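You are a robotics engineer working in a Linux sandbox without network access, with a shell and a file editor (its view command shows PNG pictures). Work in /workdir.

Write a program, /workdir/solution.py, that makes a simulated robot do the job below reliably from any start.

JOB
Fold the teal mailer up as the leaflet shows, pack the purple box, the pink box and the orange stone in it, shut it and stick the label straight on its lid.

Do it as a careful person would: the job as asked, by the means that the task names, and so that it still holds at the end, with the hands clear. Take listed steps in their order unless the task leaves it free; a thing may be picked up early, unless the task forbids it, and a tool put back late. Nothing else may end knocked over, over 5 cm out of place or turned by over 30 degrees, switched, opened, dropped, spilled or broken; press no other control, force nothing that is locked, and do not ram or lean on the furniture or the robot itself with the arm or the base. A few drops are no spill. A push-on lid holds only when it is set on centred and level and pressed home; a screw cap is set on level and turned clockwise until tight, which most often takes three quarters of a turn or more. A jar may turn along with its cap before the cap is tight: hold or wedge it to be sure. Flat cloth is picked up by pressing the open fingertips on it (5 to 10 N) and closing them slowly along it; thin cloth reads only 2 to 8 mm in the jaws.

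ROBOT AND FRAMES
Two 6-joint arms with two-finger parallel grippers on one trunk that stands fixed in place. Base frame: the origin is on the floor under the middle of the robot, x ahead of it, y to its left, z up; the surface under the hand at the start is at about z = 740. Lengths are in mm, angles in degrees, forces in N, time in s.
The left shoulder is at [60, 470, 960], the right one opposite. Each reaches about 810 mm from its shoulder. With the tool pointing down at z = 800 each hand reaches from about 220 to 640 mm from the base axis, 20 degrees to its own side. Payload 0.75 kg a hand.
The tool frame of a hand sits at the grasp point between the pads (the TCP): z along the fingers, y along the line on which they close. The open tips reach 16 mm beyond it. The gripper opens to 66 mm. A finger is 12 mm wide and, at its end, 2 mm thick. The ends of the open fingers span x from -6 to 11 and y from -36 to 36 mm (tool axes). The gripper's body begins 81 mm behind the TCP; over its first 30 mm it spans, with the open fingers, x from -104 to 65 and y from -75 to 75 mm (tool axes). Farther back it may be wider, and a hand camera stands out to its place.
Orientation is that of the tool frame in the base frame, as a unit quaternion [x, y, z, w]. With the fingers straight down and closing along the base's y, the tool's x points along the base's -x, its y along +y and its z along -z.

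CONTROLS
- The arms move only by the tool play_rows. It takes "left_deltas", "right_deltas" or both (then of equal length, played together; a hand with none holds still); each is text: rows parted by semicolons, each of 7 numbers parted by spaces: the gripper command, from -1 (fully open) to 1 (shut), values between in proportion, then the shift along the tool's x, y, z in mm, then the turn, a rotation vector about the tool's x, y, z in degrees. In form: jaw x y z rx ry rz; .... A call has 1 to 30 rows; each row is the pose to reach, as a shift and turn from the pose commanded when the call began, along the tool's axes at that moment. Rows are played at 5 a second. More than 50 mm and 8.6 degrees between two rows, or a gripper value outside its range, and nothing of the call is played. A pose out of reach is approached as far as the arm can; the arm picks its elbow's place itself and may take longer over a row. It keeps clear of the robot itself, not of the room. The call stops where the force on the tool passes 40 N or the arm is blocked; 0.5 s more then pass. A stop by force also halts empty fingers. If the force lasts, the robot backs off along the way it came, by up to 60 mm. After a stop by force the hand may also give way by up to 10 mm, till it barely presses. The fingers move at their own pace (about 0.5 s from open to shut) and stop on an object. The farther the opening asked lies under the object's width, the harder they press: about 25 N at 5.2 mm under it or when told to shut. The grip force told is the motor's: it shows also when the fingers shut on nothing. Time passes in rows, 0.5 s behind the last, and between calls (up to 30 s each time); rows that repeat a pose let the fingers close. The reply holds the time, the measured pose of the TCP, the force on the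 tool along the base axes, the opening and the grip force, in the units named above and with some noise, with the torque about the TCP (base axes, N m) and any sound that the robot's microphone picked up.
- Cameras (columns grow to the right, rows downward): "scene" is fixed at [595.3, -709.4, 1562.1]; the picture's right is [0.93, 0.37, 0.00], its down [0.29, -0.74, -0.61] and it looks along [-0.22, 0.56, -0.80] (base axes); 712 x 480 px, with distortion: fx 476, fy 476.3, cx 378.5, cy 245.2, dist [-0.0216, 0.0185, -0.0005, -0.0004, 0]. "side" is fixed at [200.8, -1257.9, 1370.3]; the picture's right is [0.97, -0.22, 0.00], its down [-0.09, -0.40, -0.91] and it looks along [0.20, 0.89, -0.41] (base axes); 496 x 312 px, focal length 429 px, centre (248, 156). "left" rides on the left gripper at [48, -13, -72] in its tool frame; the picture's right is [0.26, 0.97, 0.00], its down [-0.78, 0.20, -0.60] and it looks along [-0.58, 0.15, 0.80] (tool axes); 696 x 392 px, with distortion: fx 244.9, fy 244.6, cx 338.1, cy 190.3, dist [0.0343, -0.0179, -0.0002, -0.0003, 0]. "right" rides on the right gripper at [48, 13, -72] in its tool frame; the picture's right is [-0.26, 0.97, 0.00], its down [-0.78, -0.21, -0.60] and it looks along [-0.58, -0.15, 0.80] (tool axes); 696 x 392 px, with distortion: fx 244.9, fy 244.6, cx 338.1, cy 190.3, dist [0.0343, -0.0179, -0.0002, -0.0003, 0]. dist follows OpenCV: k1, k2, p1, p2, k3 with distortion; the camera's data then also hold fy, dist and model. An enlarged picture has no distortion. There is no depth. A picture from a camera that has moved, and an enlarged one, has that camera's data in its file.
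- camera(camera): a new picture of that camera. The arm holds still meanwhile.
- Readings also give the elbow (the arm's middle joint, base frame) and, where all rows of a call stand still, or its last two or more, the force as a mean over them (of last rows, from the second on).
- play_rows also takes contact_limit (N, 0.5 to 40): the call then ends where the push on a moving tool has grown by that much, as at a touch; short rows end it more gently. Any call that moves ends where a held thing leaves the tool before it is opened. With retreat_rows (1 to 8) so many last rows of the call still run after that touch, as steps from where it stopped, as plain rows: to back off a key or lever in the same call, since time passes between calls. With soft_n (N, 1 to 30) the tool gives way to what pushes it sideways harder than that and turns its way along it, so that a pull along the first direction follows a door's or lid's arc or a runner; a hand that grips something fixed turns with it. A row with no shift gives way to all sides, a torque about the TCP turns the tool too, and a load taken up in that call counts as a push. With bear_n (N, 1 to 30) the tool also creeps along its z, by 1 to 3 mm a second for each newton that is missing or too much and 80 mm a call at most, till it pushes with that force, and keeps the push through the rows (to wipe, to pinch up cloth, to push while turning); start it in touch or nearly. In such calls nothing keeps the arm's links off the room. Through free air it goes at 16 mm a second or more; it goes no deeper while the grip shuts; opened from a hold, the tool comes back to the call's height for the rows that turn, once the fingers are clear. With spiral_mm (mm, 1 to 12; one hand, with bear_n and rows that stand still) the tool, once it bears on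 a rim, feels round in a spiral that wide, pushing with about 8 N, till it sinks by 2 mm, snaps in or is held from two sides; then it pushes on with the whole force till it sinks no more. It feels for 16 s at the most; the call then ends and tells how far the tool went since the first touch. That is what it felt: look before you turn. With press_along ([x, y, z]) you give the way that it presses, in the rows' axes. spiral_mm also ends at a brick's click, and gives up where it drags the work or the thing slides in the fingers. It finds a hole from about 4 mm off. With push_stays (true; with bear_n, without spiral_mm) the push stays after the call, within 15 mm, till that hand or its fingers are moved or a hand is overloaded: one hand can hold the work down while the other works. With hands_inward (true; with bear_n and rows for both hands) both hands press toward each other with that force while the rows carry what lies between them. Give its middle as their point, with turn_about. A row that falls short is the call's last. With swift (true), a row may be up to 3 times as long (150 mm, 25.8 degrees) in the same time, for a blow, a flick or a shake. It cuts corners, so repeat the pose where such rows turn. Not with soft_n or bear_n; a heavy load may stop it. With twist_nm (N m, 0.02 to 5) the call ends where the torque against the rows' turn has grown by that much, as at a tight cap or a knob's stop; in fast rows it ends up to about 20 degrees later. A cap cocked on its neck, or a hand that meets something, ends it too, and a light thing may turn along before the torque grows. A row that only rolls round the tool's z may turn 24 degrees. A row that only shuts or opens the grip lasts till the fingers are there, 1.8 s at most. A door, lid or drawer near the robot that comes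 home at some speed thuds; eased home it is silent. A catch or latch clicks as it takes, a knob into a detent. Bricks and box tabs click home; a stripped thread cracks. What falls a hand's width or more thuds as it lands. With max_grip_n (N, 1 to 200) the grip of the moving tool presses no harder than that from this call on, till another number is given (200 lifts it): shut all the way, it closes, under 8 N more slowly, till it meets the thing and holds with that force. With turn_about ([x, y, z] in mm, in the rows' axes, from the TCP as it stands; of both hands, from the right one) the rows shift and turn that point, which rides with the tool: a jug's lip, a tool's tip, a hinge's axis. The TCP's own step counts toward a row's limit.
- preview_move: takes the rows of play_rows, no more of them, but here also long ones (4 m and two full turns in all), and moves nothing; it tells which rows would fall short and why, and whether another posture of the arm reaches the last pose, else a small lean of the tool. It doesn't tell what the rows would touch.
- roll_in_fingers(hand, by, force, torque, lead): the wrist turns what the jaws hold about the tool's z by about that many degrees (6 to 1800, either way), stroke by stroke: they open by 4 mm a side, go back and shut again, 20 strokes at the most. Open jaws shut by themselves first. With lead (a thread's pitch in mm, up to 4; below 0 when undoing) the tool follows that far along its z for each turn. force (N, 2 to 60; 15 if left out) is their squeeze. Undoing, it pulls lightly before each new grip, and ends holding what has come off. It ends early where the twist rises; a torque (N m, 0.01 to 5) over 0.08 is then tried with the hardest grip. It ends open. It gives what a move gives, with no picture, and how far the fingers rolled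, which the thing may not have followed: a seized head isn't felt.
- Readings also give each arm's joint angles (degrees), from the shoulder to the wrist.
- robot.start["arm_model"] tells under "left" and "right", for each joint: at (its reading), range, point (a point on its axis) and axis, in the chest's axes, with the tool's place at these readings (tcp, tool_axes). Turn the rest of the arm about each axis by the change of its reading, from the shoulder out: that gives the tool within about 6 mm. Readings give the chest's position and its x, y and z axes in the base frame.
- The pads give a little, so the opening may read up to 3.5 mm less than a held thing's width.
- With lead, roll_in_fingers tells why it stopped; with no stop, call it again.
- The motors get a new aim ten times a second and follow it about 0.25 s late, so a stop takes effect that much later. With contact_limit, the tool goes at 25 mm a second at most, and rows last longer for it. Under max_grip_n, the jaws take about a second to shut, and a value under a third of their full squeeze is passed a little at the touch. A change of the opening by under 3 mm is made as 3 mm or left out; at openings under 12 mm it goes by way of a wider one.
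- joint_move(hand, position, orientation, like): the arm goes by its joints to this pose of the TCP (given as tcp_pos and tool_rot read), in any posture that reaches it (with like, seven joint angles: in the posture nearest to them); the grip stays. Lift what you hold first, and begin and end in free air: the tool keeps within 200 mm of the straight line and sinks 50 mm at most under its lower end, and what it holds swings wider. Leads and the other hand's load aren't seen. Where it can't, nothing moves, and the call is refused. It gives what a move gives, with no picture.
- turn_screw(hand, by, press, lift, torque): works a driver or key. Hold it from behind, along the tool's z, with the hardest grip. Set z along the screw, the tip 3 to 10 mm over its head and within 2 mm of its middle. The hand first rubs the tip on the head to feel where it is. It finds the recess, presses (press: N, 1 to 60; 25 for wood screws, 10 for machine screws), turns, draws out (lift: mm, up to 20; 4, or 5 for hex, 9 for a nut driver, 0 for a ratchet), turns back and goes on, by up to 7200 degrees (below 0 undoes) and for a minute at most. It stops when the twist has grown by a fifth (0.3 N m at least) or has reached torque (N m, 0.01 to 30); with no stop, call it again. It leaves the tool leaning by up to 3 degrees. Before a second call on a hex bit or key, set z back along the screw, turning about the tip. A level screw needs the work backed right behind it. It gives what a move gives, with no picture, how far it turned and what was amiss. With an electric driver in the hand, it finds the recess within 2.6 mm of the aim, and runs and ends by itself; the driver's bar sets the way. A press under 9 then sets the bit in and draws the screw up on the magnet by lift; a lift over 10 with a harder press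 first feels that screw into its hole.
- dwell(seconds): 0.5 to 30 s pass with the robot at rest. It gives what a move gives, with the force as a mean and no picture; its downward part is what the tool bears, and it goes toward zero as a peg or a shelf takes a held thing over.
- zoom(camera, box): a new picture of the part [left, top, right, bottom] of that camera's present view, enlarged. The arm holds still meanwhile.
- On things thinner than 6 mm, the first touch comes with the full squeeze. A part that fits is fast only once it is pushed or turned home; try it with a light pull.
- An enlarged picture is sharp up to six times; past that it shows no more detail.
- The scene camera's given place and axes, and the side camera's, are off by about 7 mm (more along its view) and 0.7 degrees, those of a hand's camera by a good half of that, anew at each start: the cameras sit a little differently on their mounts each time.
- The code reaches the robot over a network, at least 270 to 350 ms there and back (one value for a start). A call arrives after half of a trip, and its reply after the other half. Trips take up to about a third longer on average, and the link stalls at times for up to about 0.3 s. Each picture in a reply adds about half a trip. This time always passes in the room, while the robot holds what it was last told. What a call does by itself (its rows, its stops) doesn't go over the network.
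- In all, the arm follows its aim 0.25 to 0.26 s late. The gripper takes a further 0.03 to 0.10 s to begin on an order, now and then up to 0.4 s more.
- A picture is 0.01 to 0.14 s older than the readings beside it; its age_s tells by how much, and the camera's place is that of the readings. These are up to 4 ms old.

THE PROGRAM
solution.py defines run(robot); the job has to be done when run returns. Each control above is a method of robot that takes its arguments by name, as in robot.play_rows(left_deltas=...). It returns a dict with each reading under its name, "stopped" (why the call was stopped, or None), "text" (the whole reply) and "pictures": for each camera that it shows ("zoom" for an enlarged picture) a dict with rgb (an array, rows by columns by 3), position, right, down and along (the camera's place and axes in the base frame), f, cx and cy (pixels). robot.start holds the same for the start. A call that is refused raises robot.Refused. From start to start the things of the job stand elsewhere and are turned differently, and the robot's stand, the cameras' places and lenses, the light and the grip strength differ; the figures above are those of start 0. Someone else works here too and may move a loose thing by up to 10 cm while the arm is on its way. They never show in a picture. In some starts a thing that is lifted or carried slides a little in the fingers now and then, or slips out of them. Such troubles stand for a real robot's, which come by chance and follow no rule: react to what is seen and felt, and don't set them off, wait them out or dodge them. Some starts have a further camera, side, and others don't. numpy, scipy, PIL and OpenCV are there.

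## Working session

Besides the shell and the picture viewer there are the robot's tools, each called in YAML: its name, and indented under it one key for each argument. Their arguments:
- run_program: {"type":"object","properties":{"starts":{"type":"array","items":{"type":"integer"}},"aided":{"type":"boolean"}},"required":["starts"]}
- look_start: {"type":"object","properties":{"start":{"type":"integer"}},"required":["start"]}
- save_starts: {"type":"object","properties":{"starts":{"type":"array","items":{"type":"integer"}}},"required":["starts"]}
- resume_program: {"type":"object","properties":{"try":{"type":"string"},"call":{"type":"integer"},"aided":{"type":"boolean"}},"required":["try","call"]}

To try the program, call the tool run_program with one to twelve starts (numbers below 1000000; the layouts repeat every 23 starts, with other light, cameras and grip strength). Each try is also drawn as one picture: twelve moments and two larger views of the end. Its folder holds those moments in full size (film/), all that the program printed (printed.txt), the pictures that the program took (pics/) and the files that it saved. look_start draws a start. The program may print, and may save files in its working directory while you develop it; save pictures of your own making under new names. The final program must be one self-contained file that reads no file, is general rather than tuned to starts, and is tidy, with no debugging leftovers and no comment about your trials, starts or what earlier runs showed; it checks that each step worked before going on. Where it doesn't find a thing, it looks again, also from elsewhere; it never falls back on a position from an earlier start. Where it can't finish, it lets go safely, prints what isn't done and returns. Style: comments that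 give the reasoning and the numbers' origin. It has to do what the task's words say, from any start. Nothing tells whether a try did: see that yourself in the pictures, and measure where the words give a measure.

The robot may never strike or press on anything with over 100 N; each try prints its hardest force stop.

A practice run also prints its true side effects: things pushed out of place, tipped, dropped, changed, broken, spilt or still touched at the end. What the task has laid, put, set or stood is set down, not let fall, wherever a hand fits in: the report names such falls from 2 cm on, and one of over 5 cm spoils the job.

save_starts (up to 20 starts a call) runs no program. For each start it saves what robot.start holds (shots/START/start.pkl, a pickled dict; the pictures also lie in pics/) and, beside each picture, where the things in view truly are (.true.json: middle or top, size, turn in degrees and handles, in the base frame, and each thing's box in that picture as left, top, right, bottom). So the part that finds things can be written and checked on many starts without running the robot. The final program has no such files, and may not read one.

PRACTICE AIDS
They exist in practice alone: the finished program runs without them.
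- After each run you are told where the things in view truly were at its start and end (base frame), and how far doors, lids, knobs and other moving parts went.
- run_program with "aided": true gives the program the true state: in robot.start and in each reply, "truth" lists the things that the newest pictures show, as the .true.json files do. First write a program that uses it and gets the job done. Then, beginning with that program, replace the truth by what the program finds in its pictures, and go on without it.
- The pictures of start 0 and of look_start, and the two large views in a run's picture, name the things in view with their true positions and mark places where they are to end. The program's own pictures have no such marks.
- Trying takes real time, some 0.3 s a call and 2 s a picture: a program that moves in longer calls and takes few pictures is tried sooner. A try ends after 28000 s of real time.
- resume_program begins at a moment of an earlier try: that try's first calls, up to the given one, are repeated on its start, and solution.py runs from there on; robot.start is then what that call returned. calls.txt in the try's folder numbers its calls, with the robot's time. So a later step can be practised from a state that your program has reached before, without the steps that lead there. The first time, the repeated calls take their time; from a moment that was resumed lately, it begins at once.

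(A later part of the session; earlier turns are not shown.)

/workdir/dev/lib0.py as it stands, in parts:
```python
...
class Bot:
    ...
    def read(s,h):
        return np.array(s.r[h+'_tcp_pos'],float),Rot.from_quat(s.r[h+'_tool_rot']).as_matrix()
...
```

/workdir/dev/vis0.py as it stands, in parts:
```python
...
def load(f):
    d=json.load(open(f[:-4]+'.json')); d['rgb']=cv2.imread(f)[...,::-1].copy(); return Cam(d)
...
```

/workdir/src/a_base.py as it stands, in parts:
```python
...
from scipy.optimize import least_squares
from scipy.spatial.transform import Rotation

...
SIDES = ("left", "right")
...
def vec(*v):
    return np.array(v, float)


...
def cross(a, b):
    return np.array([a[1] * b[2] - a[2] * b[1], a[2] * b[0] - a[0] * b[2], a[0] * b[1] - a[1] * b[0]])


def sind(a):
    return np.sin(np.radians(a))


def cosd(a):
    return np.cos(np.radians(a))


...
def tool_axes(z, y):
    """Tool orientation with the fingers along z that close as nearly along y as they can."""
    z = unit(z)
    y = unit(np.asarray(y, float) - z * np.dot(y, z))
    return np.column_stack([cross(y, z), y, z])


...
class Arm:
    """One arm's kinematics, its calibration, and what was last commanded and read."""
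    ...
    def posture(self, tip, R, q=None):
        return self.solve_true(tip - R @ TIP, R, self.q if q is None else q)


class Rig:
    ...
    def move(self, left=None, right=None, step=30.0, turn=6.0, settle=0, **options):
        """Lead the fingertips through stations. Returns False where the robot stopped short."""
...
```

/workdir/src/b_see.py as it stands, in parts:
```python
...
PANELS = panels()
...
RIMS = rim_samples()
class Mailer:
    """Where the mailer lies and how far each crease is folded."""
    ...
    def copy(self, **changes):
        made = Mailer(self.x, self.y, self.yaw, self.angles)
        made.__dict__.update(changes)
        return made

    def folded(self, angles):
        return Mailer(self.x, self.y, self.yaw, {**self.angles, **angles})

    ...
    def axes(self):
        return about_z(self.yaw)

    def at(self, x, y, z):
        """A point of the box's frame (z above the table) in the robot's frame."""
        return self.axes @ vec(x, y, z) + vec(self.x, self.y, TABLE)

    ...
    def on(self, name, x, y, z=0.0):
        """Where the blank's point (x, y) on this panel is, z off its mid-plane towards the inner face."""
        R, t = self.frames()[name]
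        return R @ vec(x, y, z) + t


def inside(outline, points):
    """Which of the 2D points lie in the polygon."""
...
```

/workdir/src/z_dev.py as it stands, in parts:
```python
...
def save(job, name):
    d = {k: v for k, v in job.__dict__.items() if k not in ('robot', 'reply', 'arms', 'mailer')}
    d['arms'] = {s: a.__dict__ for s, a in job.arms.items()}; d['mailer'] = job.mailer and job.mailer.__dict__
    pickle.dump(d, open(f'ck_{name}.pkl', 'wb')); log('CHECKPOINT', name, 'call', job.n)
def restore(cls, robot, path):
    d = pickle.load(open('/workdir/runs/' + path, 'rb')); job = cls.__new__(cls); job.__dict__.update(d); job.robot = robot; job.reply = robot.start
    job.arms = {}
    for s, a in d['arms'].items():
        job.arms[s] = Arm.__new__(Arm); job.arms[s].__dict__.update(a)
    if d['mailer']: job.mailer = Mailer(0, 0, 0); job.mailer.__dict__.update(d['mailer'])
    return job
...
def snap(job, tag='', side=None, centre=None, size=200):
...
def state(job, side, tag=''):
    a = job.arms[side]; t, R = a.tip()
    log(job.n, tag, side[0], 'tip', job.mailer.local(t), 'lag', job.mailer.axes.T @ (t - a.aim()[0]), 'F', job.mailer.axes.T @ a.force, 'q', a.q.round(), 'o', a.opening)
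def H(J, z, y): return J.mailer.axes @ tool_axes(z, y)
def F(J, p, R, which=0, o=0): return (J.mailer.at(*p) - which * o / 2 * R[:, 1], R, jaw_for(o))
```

```bash
cd /workdir && ls runs dev pics start0/pics && cat x.py && cat build.py && cat shots/0/pics/000_scene.true.json | head -c 5000
```

```text
dev:
__pycache__
kin0.py
lib0.py
vis0.py

pics:

runs:
003_start2
004_start0
005_start8
006_start3
007_start3
008_start22
009_start22
010_start22

start0/pics:
000_left.json
000_left.png
000_right.json
000_right.png
000_scene.json
000_scene.png
000_side.json
000_side.png
def run(robot):
    J=restore(Eyes,robot,'008_start22/ck_cal.pkl')
    RH=H(J,[-.5,0,-1],[0,1,0])
    if (J.mailer.axes.T@RH)[0,0]>0: RH=RH@about_z(180)
    RH=H(J,[-.45,0.1,-1],[-1,0,0])
    J.move(right=[F(J,(45,-75,100),RH),F(J,(45,-75,15),RH)],settle=1)
    J.move(right=[F(J,(45,-75,0),RH)],free=False); state(J,'right')
    R=H(J,[sind(25),0,-cosd(25)],[-1,0,0])
    J.move(left=[F(J,(-150,-76,120),R),F(J,(-150,-76,12),R)],settle=1); state(J,'left')
    J.move(left=[F(J,(-150,-76,1),R)],free=False); state(J,'left')
    J.move(left=[F(J,(-138,-76,1),R)],step=4,free=False); state(J,'left')
    def arc(a,b,r): return [F(J,(-90-r*cosd(t),-76,1.5+r*sind(t)),R) for t in np.linspace(a,b,int(abs(b-a)/8)+2)]
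    c=J.mailer.at(-90,-70,20)
    for a,b in ((0,20),(20,40),(40,60)):
        J.move(left=arc(a,b,48),free=False); state(J,'left',b); snap(J,f'arc{b}',centre=c,size=100)
    J.move(left=[F(J,(-160,-76,60),R),F(J,(-160,-76,15),R)]); snap(J,'rel60',centre=c,size=100)
    for peak in (90,120,150):
        J.move(left=[F(J,(-145,-76,8),R)]+arc(20,peak,40),free=False); state(J,'left',peak); snap(J,f'pk{peak}',centre=c,size=100)
        J.move(left=arc(peak,70,40)+[F(J,(-160,-76,25),R)]); snap(J,f'rel{peak}',centre=c,size=100)
    J.call('dwell',seconds=25); snap(J,'later',centre=c,size=100)
import sys,glob
src=''.join(open(f).read() for f in sorted(glob.glob('/workdir/src/[a-y]_*.py')))
if len(sys.argv)>1: src+=open('/workdir/src/z_dev.py').read()+'\n'+open(sys.argv[1]).read()
compile(src,'solution.py','exec'); open('/workdir/solution.py','w').write(src)
{"time_s": 0.0, "things": [{"name": "teal mailer", "centre": [381.0, 49.0, 741.0], "size": [186.0, 105.0, 3.0], "yaw": -98.0, "tilt": 0, "foot_top_z": [740.0, 743.0], "box": [379, 159, 454, 225]}, {"name": "purple box", "centre": [580.0, 199.0, 748.0], "size": [118.0, 28.0, 16.0], "yaw": 20.0, "tilt": 0, "foot_top_z": [740.0, 756.0], "box": [489, 163, 540, 176]}, {"name": "teal mailer inside", "top": [385.0, 48.0, 743.0], "size": [142.0, 78.0], "yaw": -98.0}, {"name": "pink box", "centre": [355.0, -234.0, 748.0], "size": [78.0, 40.0, 16.0], "yaw": 34.0, "tilt": 0, "foot_top_z": [740.0, 756.0], "box": [340, 265, 380, 292]}, {"name": "orange stone", "centre": [581.0, -182.0, 749.0], "size": [53.0, 83.0, 18.0], "yaw": 150.0, "tilt": 0, "foot_top_z": [740.0, 758.0], "box": [456, 278, 492, 310]}, {"name": "label", "centre": [453.0, -355.0, 815.0], "size": [100.0, 92.0, 0.0], "yaw": -90.0, "tilt": 0, "foot_top_z": [814.0, 816.0],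 "box": [347, 298, 416, 363]}, {"name": "teal mailer front wall", "centre": [301.0, 59.0, 741.0], "moves": "turns", "axis": [0.13, 0.99, 0.0], "pivot": [329.0, 56.0, 741.0], "now": -0.0, "shut_open": [90.0, 0.0], "box": [358, 152, 415, 207]}, {"name": "teal mailer left front ear", "centre": [316.0, 171.0, 741.0], "handles": [[323.0, 188.0, 741.0]], "moves": "turns", "axis": [0.99, -0.13, 0.0], "pivot": [311.0, 149.0, 741.0], "now": -0.0, "shut_open": [90.0, 0.0], "box": [396, 144, 422, 159]}, {"name": "teal mailer left outer wall", "centre": [397.0, 170.0, 741.0], "moves": "turns", "axis": [0.99, -0.13, 0.0], "pivot": [393.0, 141.0, 741.0], "now": -0.0, "shut_open": [90.0, 0.0], "box": [415, 145, 464, 174]}, {"name": "teal mailer back wall", "centre": [462.0, 38.0, 741.0], "moves": "turns", "axis": [-0.13, -0.99, 0.0], "pivot": [433.0, 42.0, 741.0], "now": -0.0, "shut_open": [90.0, 0.0], "box": [421, 175, 476, 235]}, {"name": "teal mailer right front ear", "centre": [287.0, -53.0, 741.0], "handles": [[288.0, -71.0, 741.0]], "moves": "turns", "axis": [-0.99, 0.13, 0.0], "pivot": [288.0, -30.0, 741.0], "now": -0.0, "shut_open": [90.0, 0.0], "box": [354, 198, 378, 220]}, {"name": "teal mailer right outer wall", "centre": [365.0, -73.0, 741.0], "moves": "turns", "axis": [-0.99, 0.13, 0.0], "pivot": [369.0, -44.0, 741.0], "now": -0.0, "shut_open": [90.0, 0.0], "box": [366, 207, 420, 243]}, {"name": "teal mailer left wall top", "centre": [401.0, 202.0, 741.0], "moves": "turns", "axis": [0.99, -0.13, 0.0], "pivot": [401.0, 199.0, 741.0], "now": 0.0, "shut_open": [90.0, 0.0], "box": [427, 144, 464, 159]}, {"name": "teal mailer left back ear", "centre": [475.0, 150.0, 741.0], "handles": [[474.0, 168.0, 741.0]], "moves": "turns", "axis": [0.99, -0.13, 0.0], "pivot": [474.0, 127.0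, 741.0], "now": 0.0, "shut_open": [90.0, 0.0], "box": [455, 163, 477, 182]}, {"name": "teal mailer right inner wall", "centre": [357.0, -136.0, 741.0], "handles": [[354.0, -157.0, 741.0]], "moves": "turns", "axis": [-0.99, 0.13, 0.0], "pivot": [360.0, -108.0, 741.0], "now": 0.0, "shut_open": [90.0, 0.0], "box": [354, 227, 405, 263]}, {"name": "teal mailer right wall top", "centre": [361.0, -105.0, 741.0], "moves": "turns", "axis": [-0.99, 0.13, 0.0], "pivot": [361.0, -101.0, 741.0], "now": 0.0, "shut_open": [90.0, 0.0], "box": [366, 225, 406, 244]}]}
```

View /workdir/start0/pics/000_scene.png

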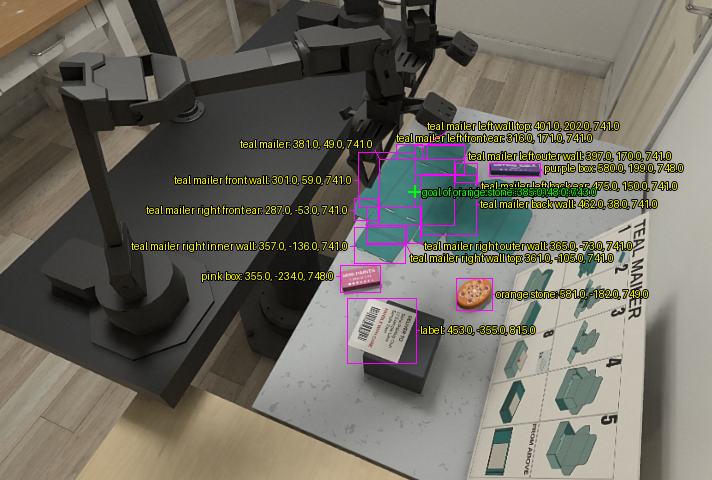

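```bash
cd /workdir && cat > lay.py <<'E'
import json,glob
def truth(s):
    T={}
    for f in glob.glob(f'/workdir/shots/{s}/pics/*.true.json'):
        for t in json.load(open(f))['things']: T[t['name']]=t
    return T
if __name__=='__main__':
  for s in range(23):
    T=truth(s); 
    print(s,*[f"{n[:4]}({T[n]['centre'][0]:.0f},{T[n]['centre'][1]:.0f},{T[n]['yaw']:.0f})" if n in T else n[:4]+'?' for n in ('teal mailer','purple box','pink box','orange stone','label')], 'side' if glob.glob(f'shots/{s}/pics/*side.png') else '')
E
python3 lay.py; cat runs/010_start22/log.txt | cut -c1-200 | head -40; ls runs/010_start22
```

```text
0 teal(381,49,-98) purp(580,199,20) pink(355,-234,34) oran(581,-182,150) labe(453,-355,-90) side
1 teal(351,30,-58) purp(395,362,-48) pink(281,-380,-35) oran(314,-218,92) labe(472,-249,-108) side
2 teal(399,59,-20) purp(297,378,162) pink(260,-95,17) oran(294,-320,62) labe(442,-296,-88) side
3 teal(376,25,-98) purp(508,326,2) pink(448,-295,95) oran(545,-173,-21) labe(529,-357,-110) side
4 teal(301,-17,-107) purp(244,231,1) pink(230,-417,86) oran(429,-262,146) labe(331,-420,-68) side
5 teal(394,-1,12) purp(337,313,18) pink(319,-443,2) oran(356,-308,-178) labe(438,-372,-74) side
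6 teal(424,191,-52) purp(380,442,-11) pink(350,-108,-104) oran(436,-104,-16) labe(427,-298,-99) side
7 teal(303,18,-108) purp(400,328,-10) pink(293,-352,-120) oran(288,-235,48) labe(408,-267,-109) side
8 teal(323,133,-91) purp(458,416,160) pink(297,-286,-3) oran(535,-92,90) labe(421,-211,-90) side
9 teal(437,146,69) purp(372,387,77) pink(305,-273,-58) oran(419,-168,-131) labe(422,-352,-85) side
10 teal(344,-70,-93) purp(391,240,153) pink(262,-416,25) oran(324,-319,-69) labe(447,-293,-100) side
11 teal(446,136,117) purp(401,390,118) pink(369,-229,36) oran(436,-375,-9) labe(542,-172,-80) side
12 teal(325,-34,-79) purp(369,262,164) pink(334,-389,-89) oran(340,-503,-156) labe(474,-346,-102) side
13 teal(348,19,-62) purp(394,367,179) pink(472,-389,47) oran(338,-230,-71) labe(494,-239,-88) side
14 teal(290,113,-97) purp(358,374,8) pink(250,-313,132) oran(405,-95,164) labe(346,-230,-98) side
15 teal(362,59,-66) purp(357,342,98) pink(302,-375,-5) oran(325,-241,-36) labe(490,-303,-64) side
16 teal(411,126,-68) purp(503,397,-157) pink(421,-117,-25) oran(579,-117,106) labe(515,-282,-84) side
17 teal(343,92,-67) purp(541,377,-80) pink(330,-287,38) oran(330,-158,5) labe(493,-103,-88) side
18 teal(358,-63,-100) purp(313,223,40) pink(338,-461,-130) oran(319,-571,-67) labe(430,-477,-97) side
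19 teal(365,91,-89) purp(353,401,27) pink(457,-286,51) oran(309,-181,44) labe(477,-117,-101) side
20 teal(345,138,52) purp(347,383,129) pink(371,-79,-77) oran(351,-309,-117) labe(443,-279,-85) side
21 teal(319,-85,-80) purp(374,215,131) pink(237,-374,144) oran(352,-450,-17) labe(455,-327,-90) side
22 teal(352,-22,-92) purp(481,242,-166) pink(259,-388,-93) oran(404,-512,-100) labe(342,-363,-90) side
37  r tip [ 41.4 -70.8   5.1] lag [-3.6  4.2  5.1] F [ 6.4 -3.6 10. ] q [ 58.  31. 115.  34.  12.  27.] o 0.0
39  l tip [-146.8  -76.7   13. ] lag [ 3.2 -0.7  1. ] F [ 0.3 -0.2 -3.5] q [ 48.  25. 124.  58.  20.  -4.] o 0.0
40  l tip [-145.8  -74.2    2.2] lag [4.2 1.8 1.2] F [-1.3 -2.1  3.7] q [ 48.  27. 124.  62.  19.  -9.] o 0.0
41  l tip [-142.8  -71.3    1.5] lag [-4.8  4.7  0.5] F [-14.8  -6.2  12.1] q [ 49.  28. 122.  59.  19.  -5.] o 0.0
42 20 l tip [-139.8  -70.9   17.8] lag [-4.7  5.1 -0.2] F [-5.9 -1.6 -2.2] q [ 49.  25. 122.  52.  21.   3.] o 0.0
43 arc20 T: [356.0, -22.0, 742.0] -93.0 0 {'Lfront ear': 20}
44 40 l tip [-129.3  -70.9   35.4] lag [-2.5  5.1  3. ] F [-5.9 -0.6  0.4] q [ 50.  23. 120.  46.  22.  10.] o 0.0
45 arc40 T: [356.0, -22.0, 742.0] -93.0 0 {'Lfront ear': 45}
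46 60 l tip [-111.3  -74.5   46.9] lag [2.7 1.5 3.8] F [-1.5 -1.6 -3. ] q [ 52.  23. 117.  41.  24.  17.] o 0.0
47 arc60 T: [356.0, -21.0, 742.0] -93.0 0 {'Lfront ear': 29}
49 rel60 T: [356.0, -21.0, 742.0] -93.0 0 {'Lfront ear': 29}
50 90 l tip [-90.1 -74.8  41. ] lag [-0.1  1.3 -0.5] F [-4.8 -3.  -0.1] q [ 54.  26. 113.  37.  25.  23.] o 0.0
51 pk90 T: [358.0, -23.0, 742.0] -94.0 0 {'Lfront ear': 98}
53 rel90 T: [358.0, -23.0, 742.0] -94.0 0 {'Lfront ear': 51}
54 120 l tip [-71.3 -74.8  35.2] lag [-1.3  1.2 -0.9] F [-5.  -3.   2.7] q [ 56.  29. 109.  35.  25.  26.] o 0.0
55 pk120 T: [358.0, -23.0, 742.0] -94.0 0 {'Lfront ear': 128}
57 rel120 T: [358.0, -23.0, 742.0] -94.0 0 {'Lfront ear': 67}
58 150 l tip [-56.3 -75.3  21.9] lag [-1.   0.8  0.5] F [-4.  -1.9  1.9] q [ 57.  32. 106.  36.  24.  27.] o 0.0
59 pk150 T: [358.0, -23.0, 742.0] -94.0 0 {'Lfront ear': 155}
61 rel150 T: [358.0, -23.0, 742.0] -94.0 0 {'Lfront ear': 83}
63 later T: [358.0, -22.0, 742.0] -94.0 0 {'Lfront ear': 83}
calls.txt
film
film.png
log.txt
pics
printed.txt
s
solution.py
```

```bash
cd /workdir && cat >> src/z_dev.py <<'E'
def retruth(J):
    m=J.truth['teal mailer']; J.mailer.x,J.mailer.y=m['centre'][:2]; J.mailer.yaw=m['yaw']
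def pick(J,side,p,z,y):
    """of the two rolls, the one with the wrist nearest its middle"""
    a=J.arms[side]; best=None
    for s in (1,-1):
        R=H(J,z,s*np.array(y,float)); q,m=a.posture(J.mailer.at(*p),R,a.q)
        c=m*50+abs(q[5])
        if best is None or c<best[0]: best=(c,R)
    return best[1]
E
cat > x.py <<'E'
def run(robot):
    J=restore(Eyes,robot,'008_start22/ck_cal.pkl')
    RH=pick(J,'right',(10,50,0),[-.5,0,-1],[0,1,0])
    J.move(right=[F(J,(10,50,100),RH,0,66),F(J,(10,50,15),RH,0,66)],settle=1); state(J,'right')
    J.move(right=[F(J,(10,50,0),RH,0,66)],free=False); state(J,'right')
    J.move(right=[F(J,(10,90,0),RH,0,66)],step=10,free=False); state(J,'right'); snap(J,'drag')
    retruth(J); state(J,'right')
    R=pick(J,'left',(-30,-110,0),[.45,.4,-1],[0,1,0])
    X=-30
    J.move(left=[F(J,(X,-122,120),R),F(J,(X,-122,12),R)],settle=1); state(J,'left')
    J.move(left=[F(J,(X,-122,3),R)],free=False); state(J,'left')
    J.move(left=[F(J,(X,-110,3),R)],step=4,free=False); state(J,'left')
    def arc(a,b,r): return [F(J,(X,-52.6-r*cosd(t),3+r*sind(t)),R) for t in np.linspace(a,b,int(abs(b-a)/8)+2)]
    c=J.mailer.at(0,-40,20)
    J.move(left=arc(0,35,57.5),free=False); state(J,'left',35); snap(J,f'arc35',centre=c,size=150)
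    J.move(left=[F(J,(X,-120,40),R),F(J,(X,-120,6),R)]); snap(J,'rel35',centre=c,size=150)
    for peak in (90,140,160,172):
        J.move(left=[F(J,(X,-115,6),R)]+arc(5,peak,46),free=False); state(J,'left',peak); snap(J,f'pk{peak}',centre=c,size=150)
        J.move(left=arc(peak,40,46)+[F(J,(X,-115,25),R)]); snap(J,f'rel{peak}',centre=c,size=150)
    save(J,'front')
E
python3 build.py x.py
```

```text
(no output)
```

resume_program:
  try: "runs/008_start22"
  call: 34
  aided: true

```text
start 22: the program ran to its end; ended at 100 s after 28 calls; force stops 0; side effects: parcel is still touched; parcel back is still touched; picture: runs/011_start22/film.png
truly, at the start (base frame, mm): teal mailer middle [352.0, -22.0, 741.0], turned -92.0 degrees; purple box middle [481.0, 242.0, 748.0], turned -166.0 degrees; teal mailer inside top [356.0, -22.0, 743.0], turned -92.0 degrees; pink box middle [259.0, -388.0, 748.0], turned -93.0 degrees; orange stone middle [404.0, -512.0, 749.0], turned -100.0 degrees; label middle [342.0, -363.0, 815.0], turned -90.0 degrees; label feeder middle [379.0, -364.0, 777.0], turned -90.0 degrees; teal mailer right inner wall middle [347.0, -209.0, 741.0], turned to 0.0 degrees (shut 90.0, open 0.0); teal mailer front wall middle [271.0, -20.0, 741.0], turned to -0.0 degrees (shut 90.0, open 0.0); teal mailer right wall top middle [348.0, -177.0, 741.0], turned to 0.0 degrees (shut 90.0, open 0.0); teal mailer left front ear middle [275.0, 93.0, 741.0], turned to -0.0 degrees (shut 90.0, open 0.0); teal mailer left outer wall middle [355.0, 100.0, 741.0], turned to -0.0 degrees (shut 90.0, open 0.0); teal mailer right outer wall middle [349.0, -145.0, 741.0], turned to -0.0 degrees (shut 90.0, open 0.0); teal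 mailer left wall top middle [356.0, 133.0, 741.0], turned to 0.0 degrees (shut 90.0, open 0.0); teal mailer right front ear middle [269.0, -133.0, 741.0], turned to -0.0 degrees (shut 90.0, open 0.0); teal mailer back wall middle [434.0, -24.0, 741.0], turned to -0.0 degrees (shut 90.0, open 0.0)
truly, at the end (base frame, mm): teal mailer middle [378.0, -11.0, 741.0], turned -91.0 degrees; purple box middle [481.0, 242.0, 748.0], turned -166.0 degrees; teal mailer inside top [382.0, -11.0, 743.0], turned -91.0 degrees; pink box middle [259.0, -388.0, 748.0], turned -93.0 degrees; orange stone middle [404.0, -512.0, 749.0], turned -100.0 degrees; label middle [342.0, -363.0, 815.0], turned -90.0 degrees; teal mailer back wall middle [460.0, -13.0, 741.0], turned to -0.0 degrees (shut 90.0, open 0.0); teal mailer front wall middle [297.0, -9.0, 742.0], turned to 0.0 degrees (shut 90.0, open 0.0); teal mailer right back ear middle [456.0, -126.0, 742.0], turned to 0.0 degrees (shut 90.0, open 0.0); teal mailer lid middle [539.0, -15.0, 742.0], turned to 0.0 degrees (shut 90.0, open 0.0); teal mailer left front ear middle [300.0, 103.0, 742.0], turned to -0.0 degrees (shut 90.0, open 0.0); teal mailer right outer wall middle [375.0, -134.0, 741.0], turned to 0.0 degrees (shut 90.0, open 0.0); teal mailer left back ear middle [461.0, 100.0, 742.0], turned to 0.0 degrees (shut 90.0, open 0.0); teal mailer right lid wing middle [538.0, -118.0, 742.0], turned to 0.2 degrees (shut 90.0, open 0.0); teal mailer left outer wall middle [381.0, 111.0, 742.0], turned to 0.0 degrees (shut 90.0, open 0.0); teal mailer right wall top middle [375.0, -166.0, 741.0], turned to 0.0 degrees (shut 90.0, open 0.0)
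truly, parts that move: teal mailer right inner wall turns from 90 (shut) to 0 (open) degrees: 0 at the start, 0 to 0 on the way, 0 at the end; teal mailer front wall turns from 90 (shut) to 0 (open) degrees: -0 at the start, -0 to -0 on the way, 0 at the end; teal mailer right wall top turns from 90 (shut) to 0 (open) degrees: 0 at the start, 0 to 0 on the way, 0 at the end; teal mailer left front ear turns from 90 (shut) to 0 (open) degrees: -0 at the start, -0 to -0 on the way, -0 at the end; teal mailer left outer wall turns from 90 (shut) to 0 (open) degrees: -0 at the start, -0 to -0 on the way, 0 at the end; teal mailer right outer wall turns from 90 (shut) to 0 (open) degrees: -0 at the start, -0 to -0 on the way, 0 at the end; teal mailer left wall top turns from 90 (shut) to 0 (open) degrees: 0 at the start, 0 to 0 on the way, 0 at the end; teal mailer right front ear turns from 90 (shut) to 0 (open) degrees: -0 at the start, -0 to -0 on the way, -0 at the end
```

```bash
cd /workdir && ./L 4 400
```

```text
/workdir/runs/011_start22
36  r tip [10.7 49.2 12.8] lag [ 0.7 -0.8 -2.2] F [-1.2  1.2 -1.4] q [ 45.  43.  86.  32.  35. -67.] o 66.0
37  r tip [ 5.7 52.3  6.9] lag [-4.3  2.3  6.9] F [ 7.9 -6.8 12.3] q [ 45.  45.  85.  33.  34. -69.] o 66.0
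38  r tip [-0.4 82.1  6.4] lag [-10.4  -7.9   6.4] F [ 4.4 -8.3  8.7] q [ 43.  49.  76.  31.  39. -68.] o 66.0
39 drag T: [377.0, -12.0, 741.0] -91.0 0 {}
39  r tip [11.1 56.7  6.4] lag [-10.5  -7.8   6.4] F [ 4.3 -8.3  8.7] q [ 43.  49.  76.  31.  39. -68.] o 66.0
  ! 40 ["left hand out of reach, approached as far as the arm can: row 18 (row 18: the arm would meet the robot's body; short by 3.0 mm and 0.0 degrees)"]
40  l tip [ -28.5 -121.7   70.5] lag [1.1 0.5 1. ] F [1.4 0.5 3.2] q [ 72.  24. 111. -37.  18.  19.] o 0.0
  ! 41 ["left hand out of reach, approached as far as the arm can: row 1 (row 1: the arm would meet the robot's body; short by 5.0 mm and 0.0 degrees)"]
41  l tip [ -33.4 -124.1   44.7] lag [0.  0.1 0.1] F [-0.1 -0.8  4.7] q [ 72.  27. 112. -42.  16.  25.] o 0.0
  ! 42 ["left hand out of reach, approached as far as the arm can: row 1 (row 1: the arm would meet the robot's body; short by 7.0 mm and 0.0 degrees)"]
42  l tip [ -33.7 -124.6   44.1] lag [-0.  -0.3 -0.1] F [ 0.4 -0.4  2. ] q [ 72.  27. 112. -42.  16.  25.] o 0.0
  ! 43 ["left hand out of reach, approached as far as the arm can: row 1 (row 1: the arm would meet the robot's body; short by 25.0 mm and 0.0 degrees)"]
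43 35 l tip [ -33.8 -124.6   44. ] lag [-0.  -0.3 -0.1] F [ 0.6 -0.4  3.3] q [ 72.  27. 112. -42.  16.  25.] o 0.0
44 arc35 T: [378.0, -11.0, 741.0] -91.0 0 {}
  ! 45 ["left hand out of reach, approached as far as the arm can: row 1 (row 1: the arm would meet the robot's body; short by 11.0 mm and 1.0 degrees)"]
46 rel35 T: [378.0, -11.0, 741.0] -91.0 0 {}
  ! 47 ["left hand out of reach, approached as far as the arm can: row 1 (row 1: the arm would meet the robot's body; short by 23.0 mm and 0.0 degrees)"]
47 90 l tip [ -34.  -124.5   43.8] lag [-0.  -0.3 -0.1] F [-0.8 -0.7  4.9] q [ 72.  27. 112. -42.  16.  25.] o 0.0
48 pk90 T: [378.0, -11.0, 741.0] -91.0 0 {}
  ! 49 ["left hand out of reach, approached as far as the arm can: row 1 (row 1: the arm would meet the robot's body; short by 19.0 mm and 0.0 degrees)"]
50 rel90 T: [378.0, -11.0, 741.0] -91.0 0 {}
  ! 51 ["left hand out of reach, approached as far as the arm can: row 1 (row 1: the arm would meet the robot's body; short by 22.0 mm and 1.0 degrees)"]
51 140 l tip [ -32.1 -124.6   43.8] lag [ 0.6 -0.2  0.4] F [-4.1 -3.5  5.9] q [ 72.  27. 112. -40.  16.  23.] o 0.0
52 pk140 T: [378.0, -11.0, 741.0] -91.0 0 {}
  ! 53 ["left hand out of reach, approached as far as the arm can: row 1 (row 1: the arm would meet the robot's body; short by 30.0 mm and 0.0 degrees)"]
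54 rel140 T: [378.0, -11.0, 741.0] -91.0 0 {}
  ! 55 ["left hand out of reach, approached as far as the arm can: row 1 (row 1: the arm would meet the robot's body; short by 22.0 mm and 1.0 degrees)"]
55 160 l tip [ -31.5 -124.2   44. ] lag [0.7 0.1 0.5] F [-3.3 -2.8  6.2] q [ 72.  28. 112. -40.  16.  22.] o 0.0
56 pk160 T: [378.0, -11.0, 741.0] -91.0 0 {}
  ! 57 ["left hand out of reach, approached as far as the arm can: row 1 (row 1: the arm would meet the robot's body; short by 32.0 mm and 0.0 degrees)"]
58 rel160 T: [378.0, -11.0, 741.0] -91.0 0 {}
  ! 59 ["left hand out of reach, approached as far as the arm can: row 1 (row 1: the arm would meet the robot's body; short by 22.0 mm and 1.0 degrees)"]
59 172 l tip [ -31.3 -124.2   43.9] lag [ 0.7 -0.1  0.5] F [-3.6 -3.1  5.9] q [ 71.  28. 112. -40.  16.  22.] o 0.0
60 pk172 T: [378.0, -11.0, 741.0] -91.0 0 {}
  ! 61 ["left hand out of reach, approached as far as the arm can: row 1 (row 1: the arm would meet the robot's body; short by 26.0 mm and 0.0 degrees)"]
62 rel172 T: [378.0, -11.0, 741.0] -91.0 0 {}
CHECKPOINT front call 62
```

View /workdir/m.png

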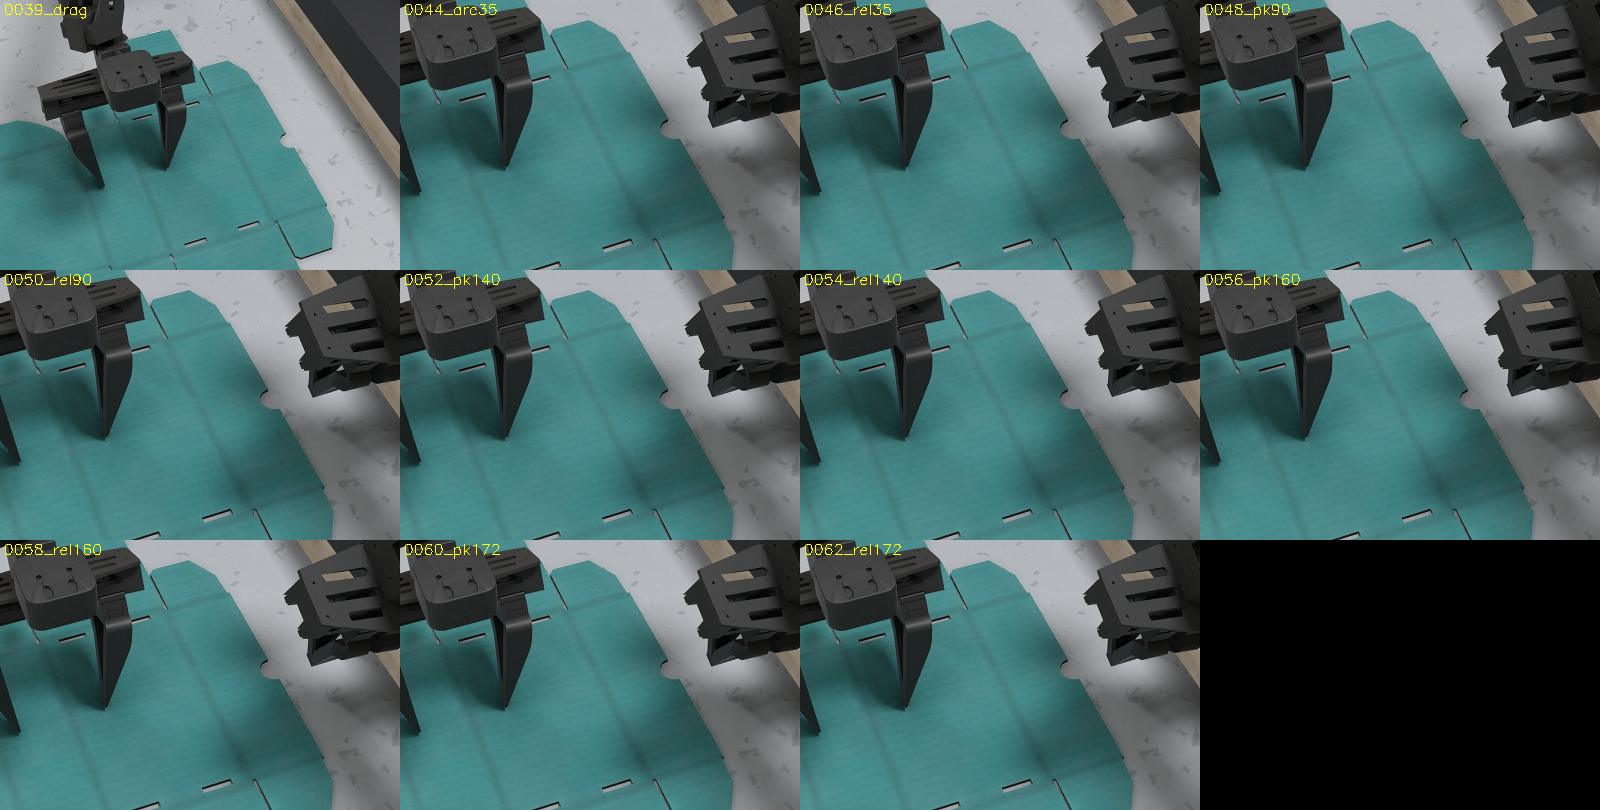

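```bash
cd /workdir && cat > src/d_shape.py <<'E'


# ---------------------------------------------------------------- the hand's shape

class Solid:
    """A convex part of the hand, from rectangular sections (depth behind the tips, x from, x to, y from, y to)."""

    def __init__(self, *sections):
        rings = np.array([[(x0, y0, -d), (x1, y0, -d), (x1, y1, -d), (x0, y1, -d)] for d, x0, x1, y0, y1 in sections], float)
        self.planes = np.unique(ConvexHull(rings.reshape(-1, 3)).equations.round(4), axis=0)
        edges = [(r[k], r[k - 1]) for r in rings for k in range(4)] + [(a[k], b[k]) for a, b in zip(rings, rings[1:]) for k in range(4)]
        self.points = np.vstack([np.linspace(a, b, int(np.linalg.norm(b - a) / 16) + 2) for a, b in edges])
        self.points = np.unique(self.points.round(2), axis=0)

    def distance(self, points):
        return (points @ self.planes[:, :3].T + self.planes[:, 3]).max(1)


# Measured on pictures of the gripper; the origin is the point between the fingertips' ends.
FINGER = Solid((0, -4.8, 4.9, 0, 2.2), (30, -16, 14, 0, 14), (65, -28, 28, 0, 25), (90, -28, 28, 0, 25))
PALM = (Solid((88, -32, 28, -75, 75), (125, -32, 28, -75, 75)),       # rail
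        Solid((125, -37, 33, -35, 35), (245, -37, 33, -35, 35)),      # motor and wrist
        Solid((86, 28, 64, -26, 26), (122, 28, 64, -26, 26)),         # the camera in use
        Solid((100, -114, -32, -26, 26), (165, -114, -32, -26, 26)))  # the stalk opposite


def hand_points(tip, R, opening):
    finger = FINGER.points + (0, opening / 2, 0)
    return np.vstack([finger, finger * (1, -1, 1)] + [part.points for part in PALM]) @ R.T + tip


def hand_distance(tip, R, opening, points, fingers=True):
    """How far each point is from the hand, and from its palm alone if fingers is False."""
    local = (points - tip) @ R
    parts = [part.distance(local) for part in PALM]
    if fingers:
        parts.append(FINGER.distance(np.c_[local[:, 0], np.abs(local[:, 1]) - opening / 2, local[:, 2]]))
    return np.min(parts, axis=0)


def plate_distance(points):
    """From the plate that carries the robot's arms."""
    return np.max([points[:, 0] - 175, points[:, 2] - 833], axis=0)


def card_points(mailer, names=PANELS):
    frames = mailer.frames()
    return np.vstack([SURFACES[name] @ frames[name][0].T + frames[name][1] for name in names])


def surface_samples(name):
    outline = PANELS[name][3]
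    grid = np.stack(np.meshgrid(*[np.arange(a + 4, b, 10) for a, b in zip(outline.min(0), outline.max(0))]), -1).reshape(-1, 2)
    grid = grid[inside(outline, grid)]
    return np.vstack([RIMS[name][0], np.c_[grid, np.zeros(len(grid))]])


SURFACES = {name: surface_samples(name) for name in PANELS}
E
sed -i 's/^from scipy.spatial.transform import Rotation/from scipy.spatial import ConvexHull\nfrom scipy.spatial.transform import Rotation/' src/a_base.py
cat > off.py <<'E'
"""offline helpers: exec the sources, a fake robot for dry runs"""
import glob,pickle,os,sys
exec(''.join(open(f).read() for f in sorted(glob.glob('/workdir/src/[a-y]_*.py'))))
np.set_printoptions(precision=1, suppress=True, linewidth=220)
START=pickle.load(open('/workdir/shots/0/start.pkl','rb'))
ARMS={s:Arm(s,START) for s in SIDES}
def ik(side,tip,R):
    a=ARMS[side]; best=None
    for q6 in (0,-120,120):
        q=a.home.copy(); q[5]=q6
        q,m=a.posture(tip,R,q)
        if best is None or m<best[1]-.5: best=(q,m)
    return best
def report(side,m,tip,R,o,other=None):
    q,miss=ik(side,tip,R); P=hand_points(tip,R,o); a=ARMS[side]
    far=P[np.linalg.norm(P-tip,axis=1)>45+o/2]
    card={n:hand_distance(tip,R,o,card_points(m,[n])).min()-1.5 for n in PANELS}
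    s=f"{side[0]} q{q.round()} miss{miss:.0f} table{far[:,2].min()-740:.0f} plate{plate_distance(P).min():.0f} "+str({k:round(v) for k,v in card.items() if v<6})
    if other: s+=f" other{hand_distance(*other,P).min():.0f}"
    return s
def draw(m,hands,views=((0,0),(90,0),(0,90)),s=1.3,size=(420,340),c=(0,20,70)):
    ims=[]
    for az,el in views:
        im=np.full((size[1],size[0],3),255,np.uint8)
        r=vec(cosd(az),sind(az),0); f=vec(-sind(az)*cosd(el),cosd(az)*cosd(el),-sind(el)); d=cross(f,r)
        def px(P):
            L=m.local(P)-c; return np.round(np.c_[L@r,L@d]*s*.75+np.array(size)/2).astype(np.int32)
        for n,(R,t) in m.frames().items():
            o=PANELS[n][3]; cv2.polylines(im,[px(np.c_[o,np.zeros(len(o))]@R.T+t)],True,(140,140,0),1,cv2.LINE_AA)
        for (tip,R,o),col in zip(hands,((0,0,200),(200,0,0),(0,150,0),(150,0,150),(0,0,0))):
            f_=FINGER.points+(0,o/2,0)
            for P in [f_,f_*(1,-1,1)]+[p.points for p in PALM]:
                cv2.polylines(im,[cv2.convexHull(px(P@R.T+tip))],True,col,1,cv2.LINE_AA)
        ims.append(im)
    return np.hstack(ims)
E
python3 - <<'E'
exec(open('/workdir/off.py').read())
print(ARMS['left'].limits.T, ARMS['right'].limits.T)
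m=Mailer(378,-11,-91)
R=m.axes@tool_axes([.45,.4,-1],[0,1,0])
for s in (1,-1):
  R=m.axes@tool_axes([.45,.4,-1],[0,s,0]); print(report('left',m,m.at(-33.4,-124,44.7),R,0))
for z,y in (([.45,.2,-1],[1,0,0]),([.45,.2,-1],[-1,0,0]),([.3,.4,-1],[1,0,0]),([.3,.4,-1],[-1,0,0])):
  R=m.axes@tool_axes(z,y); print(z,y,(m.axes.T@R)[:,0],report('left',m,m.at(-30,-118,3),R,0))
E
```

```text
[[-172. -101.    5. -172. -102. -172.]
 [ 172.   67.  175.  172.  123.  172.]] [[-172. -101.    5. -172. -102. -172.]
 [ 172.   67.  175.  172.  123.  172.]]
l q[ 71.  27. 113. -46.  16.  27.] miss0 table67 plate-8 {}
l q[  71.   27.  114.  -48.   15. -151.] miss0 table67 plate-9 {}
[0.45, 0.2, -1] [1, 0, 0] [0.  1.  0.2] l q[  66.   34.  110.    2.   10. -120.] miss0 table29 plate-33 {'front': 2}
[0.45, 0.2, -1] [-1, 0, 0] [-0.  -1.  -0.2] l q[ 65.  34. 109.   4.  11.  58.] miss0 table30 plate3 {'front': 2}
[0.3, 0.4, -1] [1, 0, 0] [-0.   0.9  0.4] l q[ 73.  35. 106. -44.  22. -73.] miss0 table28 plate-49 {'front': 2}
[0.3, 0.4, -1] [-1, 0, 0] [ 0.  -0.9 -0.4] l q[ 72.  35. 106. -43.  22. 106.] miss0 table29 plate-11 {'front': 2}
```

```bash
cd /workdir && cat > x.py <<'E'
def run(robot):
    J=restore(Eyes,robot,'008_start22/ck_cal.pkl')
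    RH=pick(J,'right',(10,0,0),[-.5,0,-1],[0,1,0])
    J.move(right=[F(J,(20,0,100),RH,0,66),F(J,(20,0,15),RH,0,66)],settle=1); state(J,'right')
    J.move(right=[F(J,(20,0,1),RH,0,66)],free=False); state(J,'right')
    J.move(right=[F(J,(20,60,1),RH,0,66)],step=10,free=False); state(J,'right'); snap(J,'drag')
    retruth(J); state(J,'right')
    R=pick(J,'left',(-215,0,0),[.47,0,-1],[1,0,0])
    J.move(left=[F(J,(-228,0,120),R),F(J,(-228,0,10),R)],settle=1); state(J,'left')
    J.move(left=[F(J,(-226,0,0),R)],free=False); state(J,'left')
    J.move(left=[F(J,(-214,0,0),R)],step=4,free=False); state(J,'left')
    def P(t,x,z,o=0): return (J.mailer.folded({'outer L':o,'top L':t/2,'inner L':t/2}).on('inner L',-x,0,z),R,1)
    def arc(a,b,x,z): return [P(t,x,z) for t in np.linspace(a,b,int(abs(b-a)/8)+2)]
    c=J.mailer.at(-150,0,20)
    J.move(left=arc(0,40,214,-1.5),free=False); state(J,'left',40); snap(J,f'arc40',centre=c,size=130)
    J.move(left=[F(J,(-228,0,40),R),F(J,(-228,0,6),R)]); snap(J,'rel40',centre=c,size=130)
    for peak in (90,180):
        J.move(left=[F(J,(-220,0,5),R)]+arc(10,peak,204,-4),free=False); state(J,'left',peak); snap(J,f'pk{peak}',centre=c,size=130)
        J.move(left=arc(peak,40,204,-4)+[F(J,(-225,0,25),R)]); snap(J,f'rel{peak}',centre=c,size=130)
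    save(J,'hem')
    R=pick(J,'left',(-215,0,0),[.8,0,-1],[1,0,0])
    J.move(left=[F(J,(-185,0,10),R)],settle=1)
    J.move(left=[F(J,(-170,0,0),R),F(J,(-151,0,0),R)],step=5,free=False); state(J,'left'); snap(J,'base',centre=c,size=130)
    def Q(o,x,z): return (J.mailer.folded({'outer L':o}).on('outer L',-x,0,z),R,1)
    J.move(left=[Q(t,151,-1.5) for t in np.linspace(0,35,6)],free=False); state(J,'left'); snap(J,'o35',centre=c,size=130)
    J.move(left=[F(J,(-175,0,30),R),F(J,(-170,0,6),R)]); snap(J,'orel35',centre=c,size=130)
    J.move(left=[F(J,(-150,0,4),R)]+[Q(t,138,-4) for t in np.linspace(10,90,11)],free=False); state(J,'left'); snap(J,'o90',centre=c,size=130)
    J.move(left=[Q(t,138,-4) for t in np.linspace(90,30,8)]+[F(J,(-170,0,20),R)]); snap(J,'orel90',centre=c,size=130)
    save(J,'outer')
E
python3 build.py x.py
```

```text
(no output)
```

resume_program:
  try: "runs/008_start22"
  call: 34
  aided: true

```text
start 22: the program ran to its end; ended at 127 s after 33 calls; force stops 0; side effects: parcel is still touched; parcel back is still touched; picture: runs/012_start22/film.png
truly, at the start (base frame, mm): teal mailer middle [352.0, -22.0, 741.0], turned -92.0 degrees; purple box middle [481.0, 242.0, 748.0], turned -166.0 degrees; teal mailer inside top [356.0, -22.0, 743.0], turned -92.0 degrees; pink box middle [259.0, -388.0, 748.0], turned -93.0 degrees; orange stone middle [404.0, -512.0, 749.0], turned -100.0 degrees; label middle [342.0, -363.0, 815.0], turned -90.0 degrees; label feeder middle [379.0, -364.0, 777.0], turned -90.0 degrees; teal mailer right inner wall middle [347.0, -209.0, 741.0], turned to 0.0 degrees (shut 90.0, open 0.0); teal mailer front wall middle [271.0, -20.0, 741.0], turned to -0.0 degrees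 (shut 90.0, open 0.0); teal mailer right wall top middle [348.0, -177.0, 741.0], turned to 0.0 degrees (shut 90.0, open 0.0); teal mailer left front ear middle [275.0, 93.0, 741.0], turned to -0.0 degrees (shut 90.0, open 0.0); teal mailer left outer wall middle [355.0, 100.0, 741.0], turned to -0.0 degrees (shut 90.0, open 0.0); teal mailer right outer wall middle [349.0, -145.0, 741.0], turned to -0.0 degrees (shut 90.0, open 0.0); teal mailer left wall top middle [356.0, 133.0, 741.0], turned to 0.0 degrees (shut 90.0, open 0.0); teal mailer right front ear middle [269.0, -133.0, 741.0], turned to -0.0 degrees (shut 90.0, open 0.0); teal mailer back wall middle [434.0, -24.0, 741.0], turned to -0.0 degrees (shut 90.0, open 0.0)
truly, at the end (base frame, mm): teal mailer middle [388.0, -14.0, 741.0], turned -92.0 degrees; purple box middle [481.0, 242.0, 748.0], turned -166.0 degrees; teal mailer inside top [392.0, -14.0, 743.0], turned -92.0 degrees; pink box middle [259.0, -388.0, 748.0], turned -93.0 degrees; orange stone middle [404.0, -512.0, 749.0], turned -100.0 degrees; label middle [342.0, -363.0, 815.0], turned -90.0 degrees; teal mailer left inner wall middle [393.0, 173.0, 742.0], turned to 0.2 degrees (shut 90.0, open 0.0); teal mailer left wall top middle [392.0, 141.0, 742.0], turned to -0.0 degrees (shut 90.0, open 0.0); teal mailer left outer wall middle [391.0, 109.0, 742.0], turned to 0.0 degrees (shut 90.0, open 0.0); teal mailer back wall middle [469.0, -16.0, 741.0], turned to -0.0 degrees (shut 90.0, open 0.0); teal mailer right outer wall middle [384.0, -136.0, 741.0], turned to 0.0 degrees (shut 90.0, open 0.0); teal mailer left front ear middle [311.0, 101.0, 742.0], turned to 0.0 degrees (shut 90.0, open 0.0); teal mailer right back ear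 middle [465.0, -129.0, 742.0], turned to 0.0 degrees (shut 90.0, open 0.0); teal mailer front wall middle [307.0, -12.0, 742.0], turned to 0.0 degrees (shut 90.0, open 0.0); teal mailer left back ear middle [471.0, 97.0, 742.0], turned to 0.0 degrees (shut 90.0, open 0.0); teal mailer right wall top middle [384.0, -169.0, 741.0], turned to 0.0 degrees (shut 90.0, open 0.0)
truly, parts that move: teal mailer right inner wall turns from 90 (shut) to 0 (open) degrees: 0 at the start, 0 to 0 on the way, 0 at the end; teal mailer front wall turns from 90 (shut) to 0 (open) degrees: -0 at the start, -0 to -0 on the way, 0 at the end; teal mailer right wall top turns from 90 (shut) to 0 (open) degrees: 0 at the start, 0 to 0 on the way, 0 at the end; teal mailer left front ear turns from 90 (shut) to 0 (open) degrees: -0 at the start, -0 to -0 on the way, 0 at the end; teal mailer left outer wall turns from 90 (shut) to 0 (open) degrees: -0 at the start, -0 to 0.7 on the way, 0 at the end; teal mailer right outer wall turns from 90 (shut) to 0 (open) degrees: -0 at the start, -0 to -0 on the way, 0 at the end; teal mailer left wall top turns from 90 (shut) to 0 (open) degrees: 0 at the start, 0 to 0.6 on the way, -0 at the end; teal mailer right front ear turns from 90 (shut) to 0 (open) degrees: -0 at the start, -0 to -0 on the way, 0 at the end
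```

```bash
cd /workdir && ./L 4 400
```

```text
/workdir/runs/012_start22
36  r tip [20.7  1.5 13.3] lag [ 0.7  1.5 -1.7] F [ 0.4 -0.8 -2.3] q [ 49.  38.  97.  35.  28. -68.] o 66.0
37  r tip [17.1  4.1  7.2] lag [-2.9  4.1  6.2] F [ 6.1 -4.6 11.1] q [ 49.  39.  97.  38.  27. -71.] o 66.0
38  r tip [10.2 51.9  6.5] lag [-9.8 -8.1  5.5] F [ 3.8 -8.9 12.2] q [ 45.  45.  85.  33.  34. -70.] o 66.0
39 drag T: [384.0, -11.0, 741.0] -91.0 0 {}
39  r tip [22.4 19.5  6.5] lag [-9.9 -7.9  5.5] F [ 3.7 -8.9 12.2] q [ 45.  45.  85.  33.  34. -70.] o 66.0
41  l tip [-225.9    0.4   10.4] lag [2.1 0.4 0.4] F [-0.8 -4.6  1.7] q [ 27.  29. 117.  49.  31. -14.] o 0.0
42  l tip [-222.7   -0.4    0.8] lag [ 3.3 -0.4  0.8] F [-2.2 -3.6  2.4] q [ 27.  31. 116.  50.  30. -15.] o 0.0
43  l tip [-219.8    2.4    0.7] lag [-5.8  2.4  0.7] F [-11.   -9.1  13.6] q [ 27.  31. 115.  49.  30. -13.] o 0.0
44 40 l tip [-200.2   -0.5   39.2] lag [ 1.2 -0.5  0.6] F [-0.6 -1.  -4. ] q [ 30.  26. 114.  43.  34.  -4.] o 0.0
45 arc40 T: [385.0, -11.0, 741.0] -91.0 0 {}
47 rel40 T: [385.0, -11.0, 741.0] -91.0 0 {}
48 90 l tip [-159.7   -1.7   52.2] lag [ 0.5 -1.7  0. ] F [-1.8 -2.8  1.2] q [ 35.  27. 108.  38.  36.   7.] o 0.0
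49 pk90 T: [385.0, -11.0, 741.0] -91.0 0 {}
51 rel90 T: [385.0, -11.0, 741.0] -91.0 0 {}
52 180 l tip [-104.     0.4   13.4] lag [1.5 0.4 1. ] F [-1.6 -3.8  1.9] q [ 41.  37. 100.  39.  31.  11.] o 0.0
53 pk180 T: [385.0, -11.0, 741.0] -91.0 0 {}
55 rel180 T: [385.0, -11.0, 741.0] -91.0 0 {}
CHECKPOINT hem call 55
58  l tip [-157.5    8.3    3. ] lag [-6.5  8.3  3. ] F [-10.1  -6.5  10.5] q [ 30.  36. 112.  76.  33. -35.] o 0.0
59 base T: [387.0, -14.0, 741.0] -92.0 0 {}
60  l tip [-138.6   -0.4   34.4] lag [ 2.8 -0.3  1. ] F [ 0.3 -0.7 -4.2] q [ 32.  32. 111.  70.  35. -26.] o 0.0
61 o35 T: [388.0, -14.0, 741.0] -92.0 0 {}
63 orel35 T: [388.0, -14.0, 741.0] -92.0 0 {}
64  l tip [-96.7  -0.6  46.7] lag [ 0.6 -0.6  0.5] F [-2.7 -3.   2.2] q [ 38.  33. 105.  65.  33. -15.] o 0.0
65 o90 T: [388.0, -14.0, 741.0] -92.0 0 {}
67 orel90 T: [388.0, -14.0, 741.0] -92.0 0 {}
CHECKPOINT outer call 67
```

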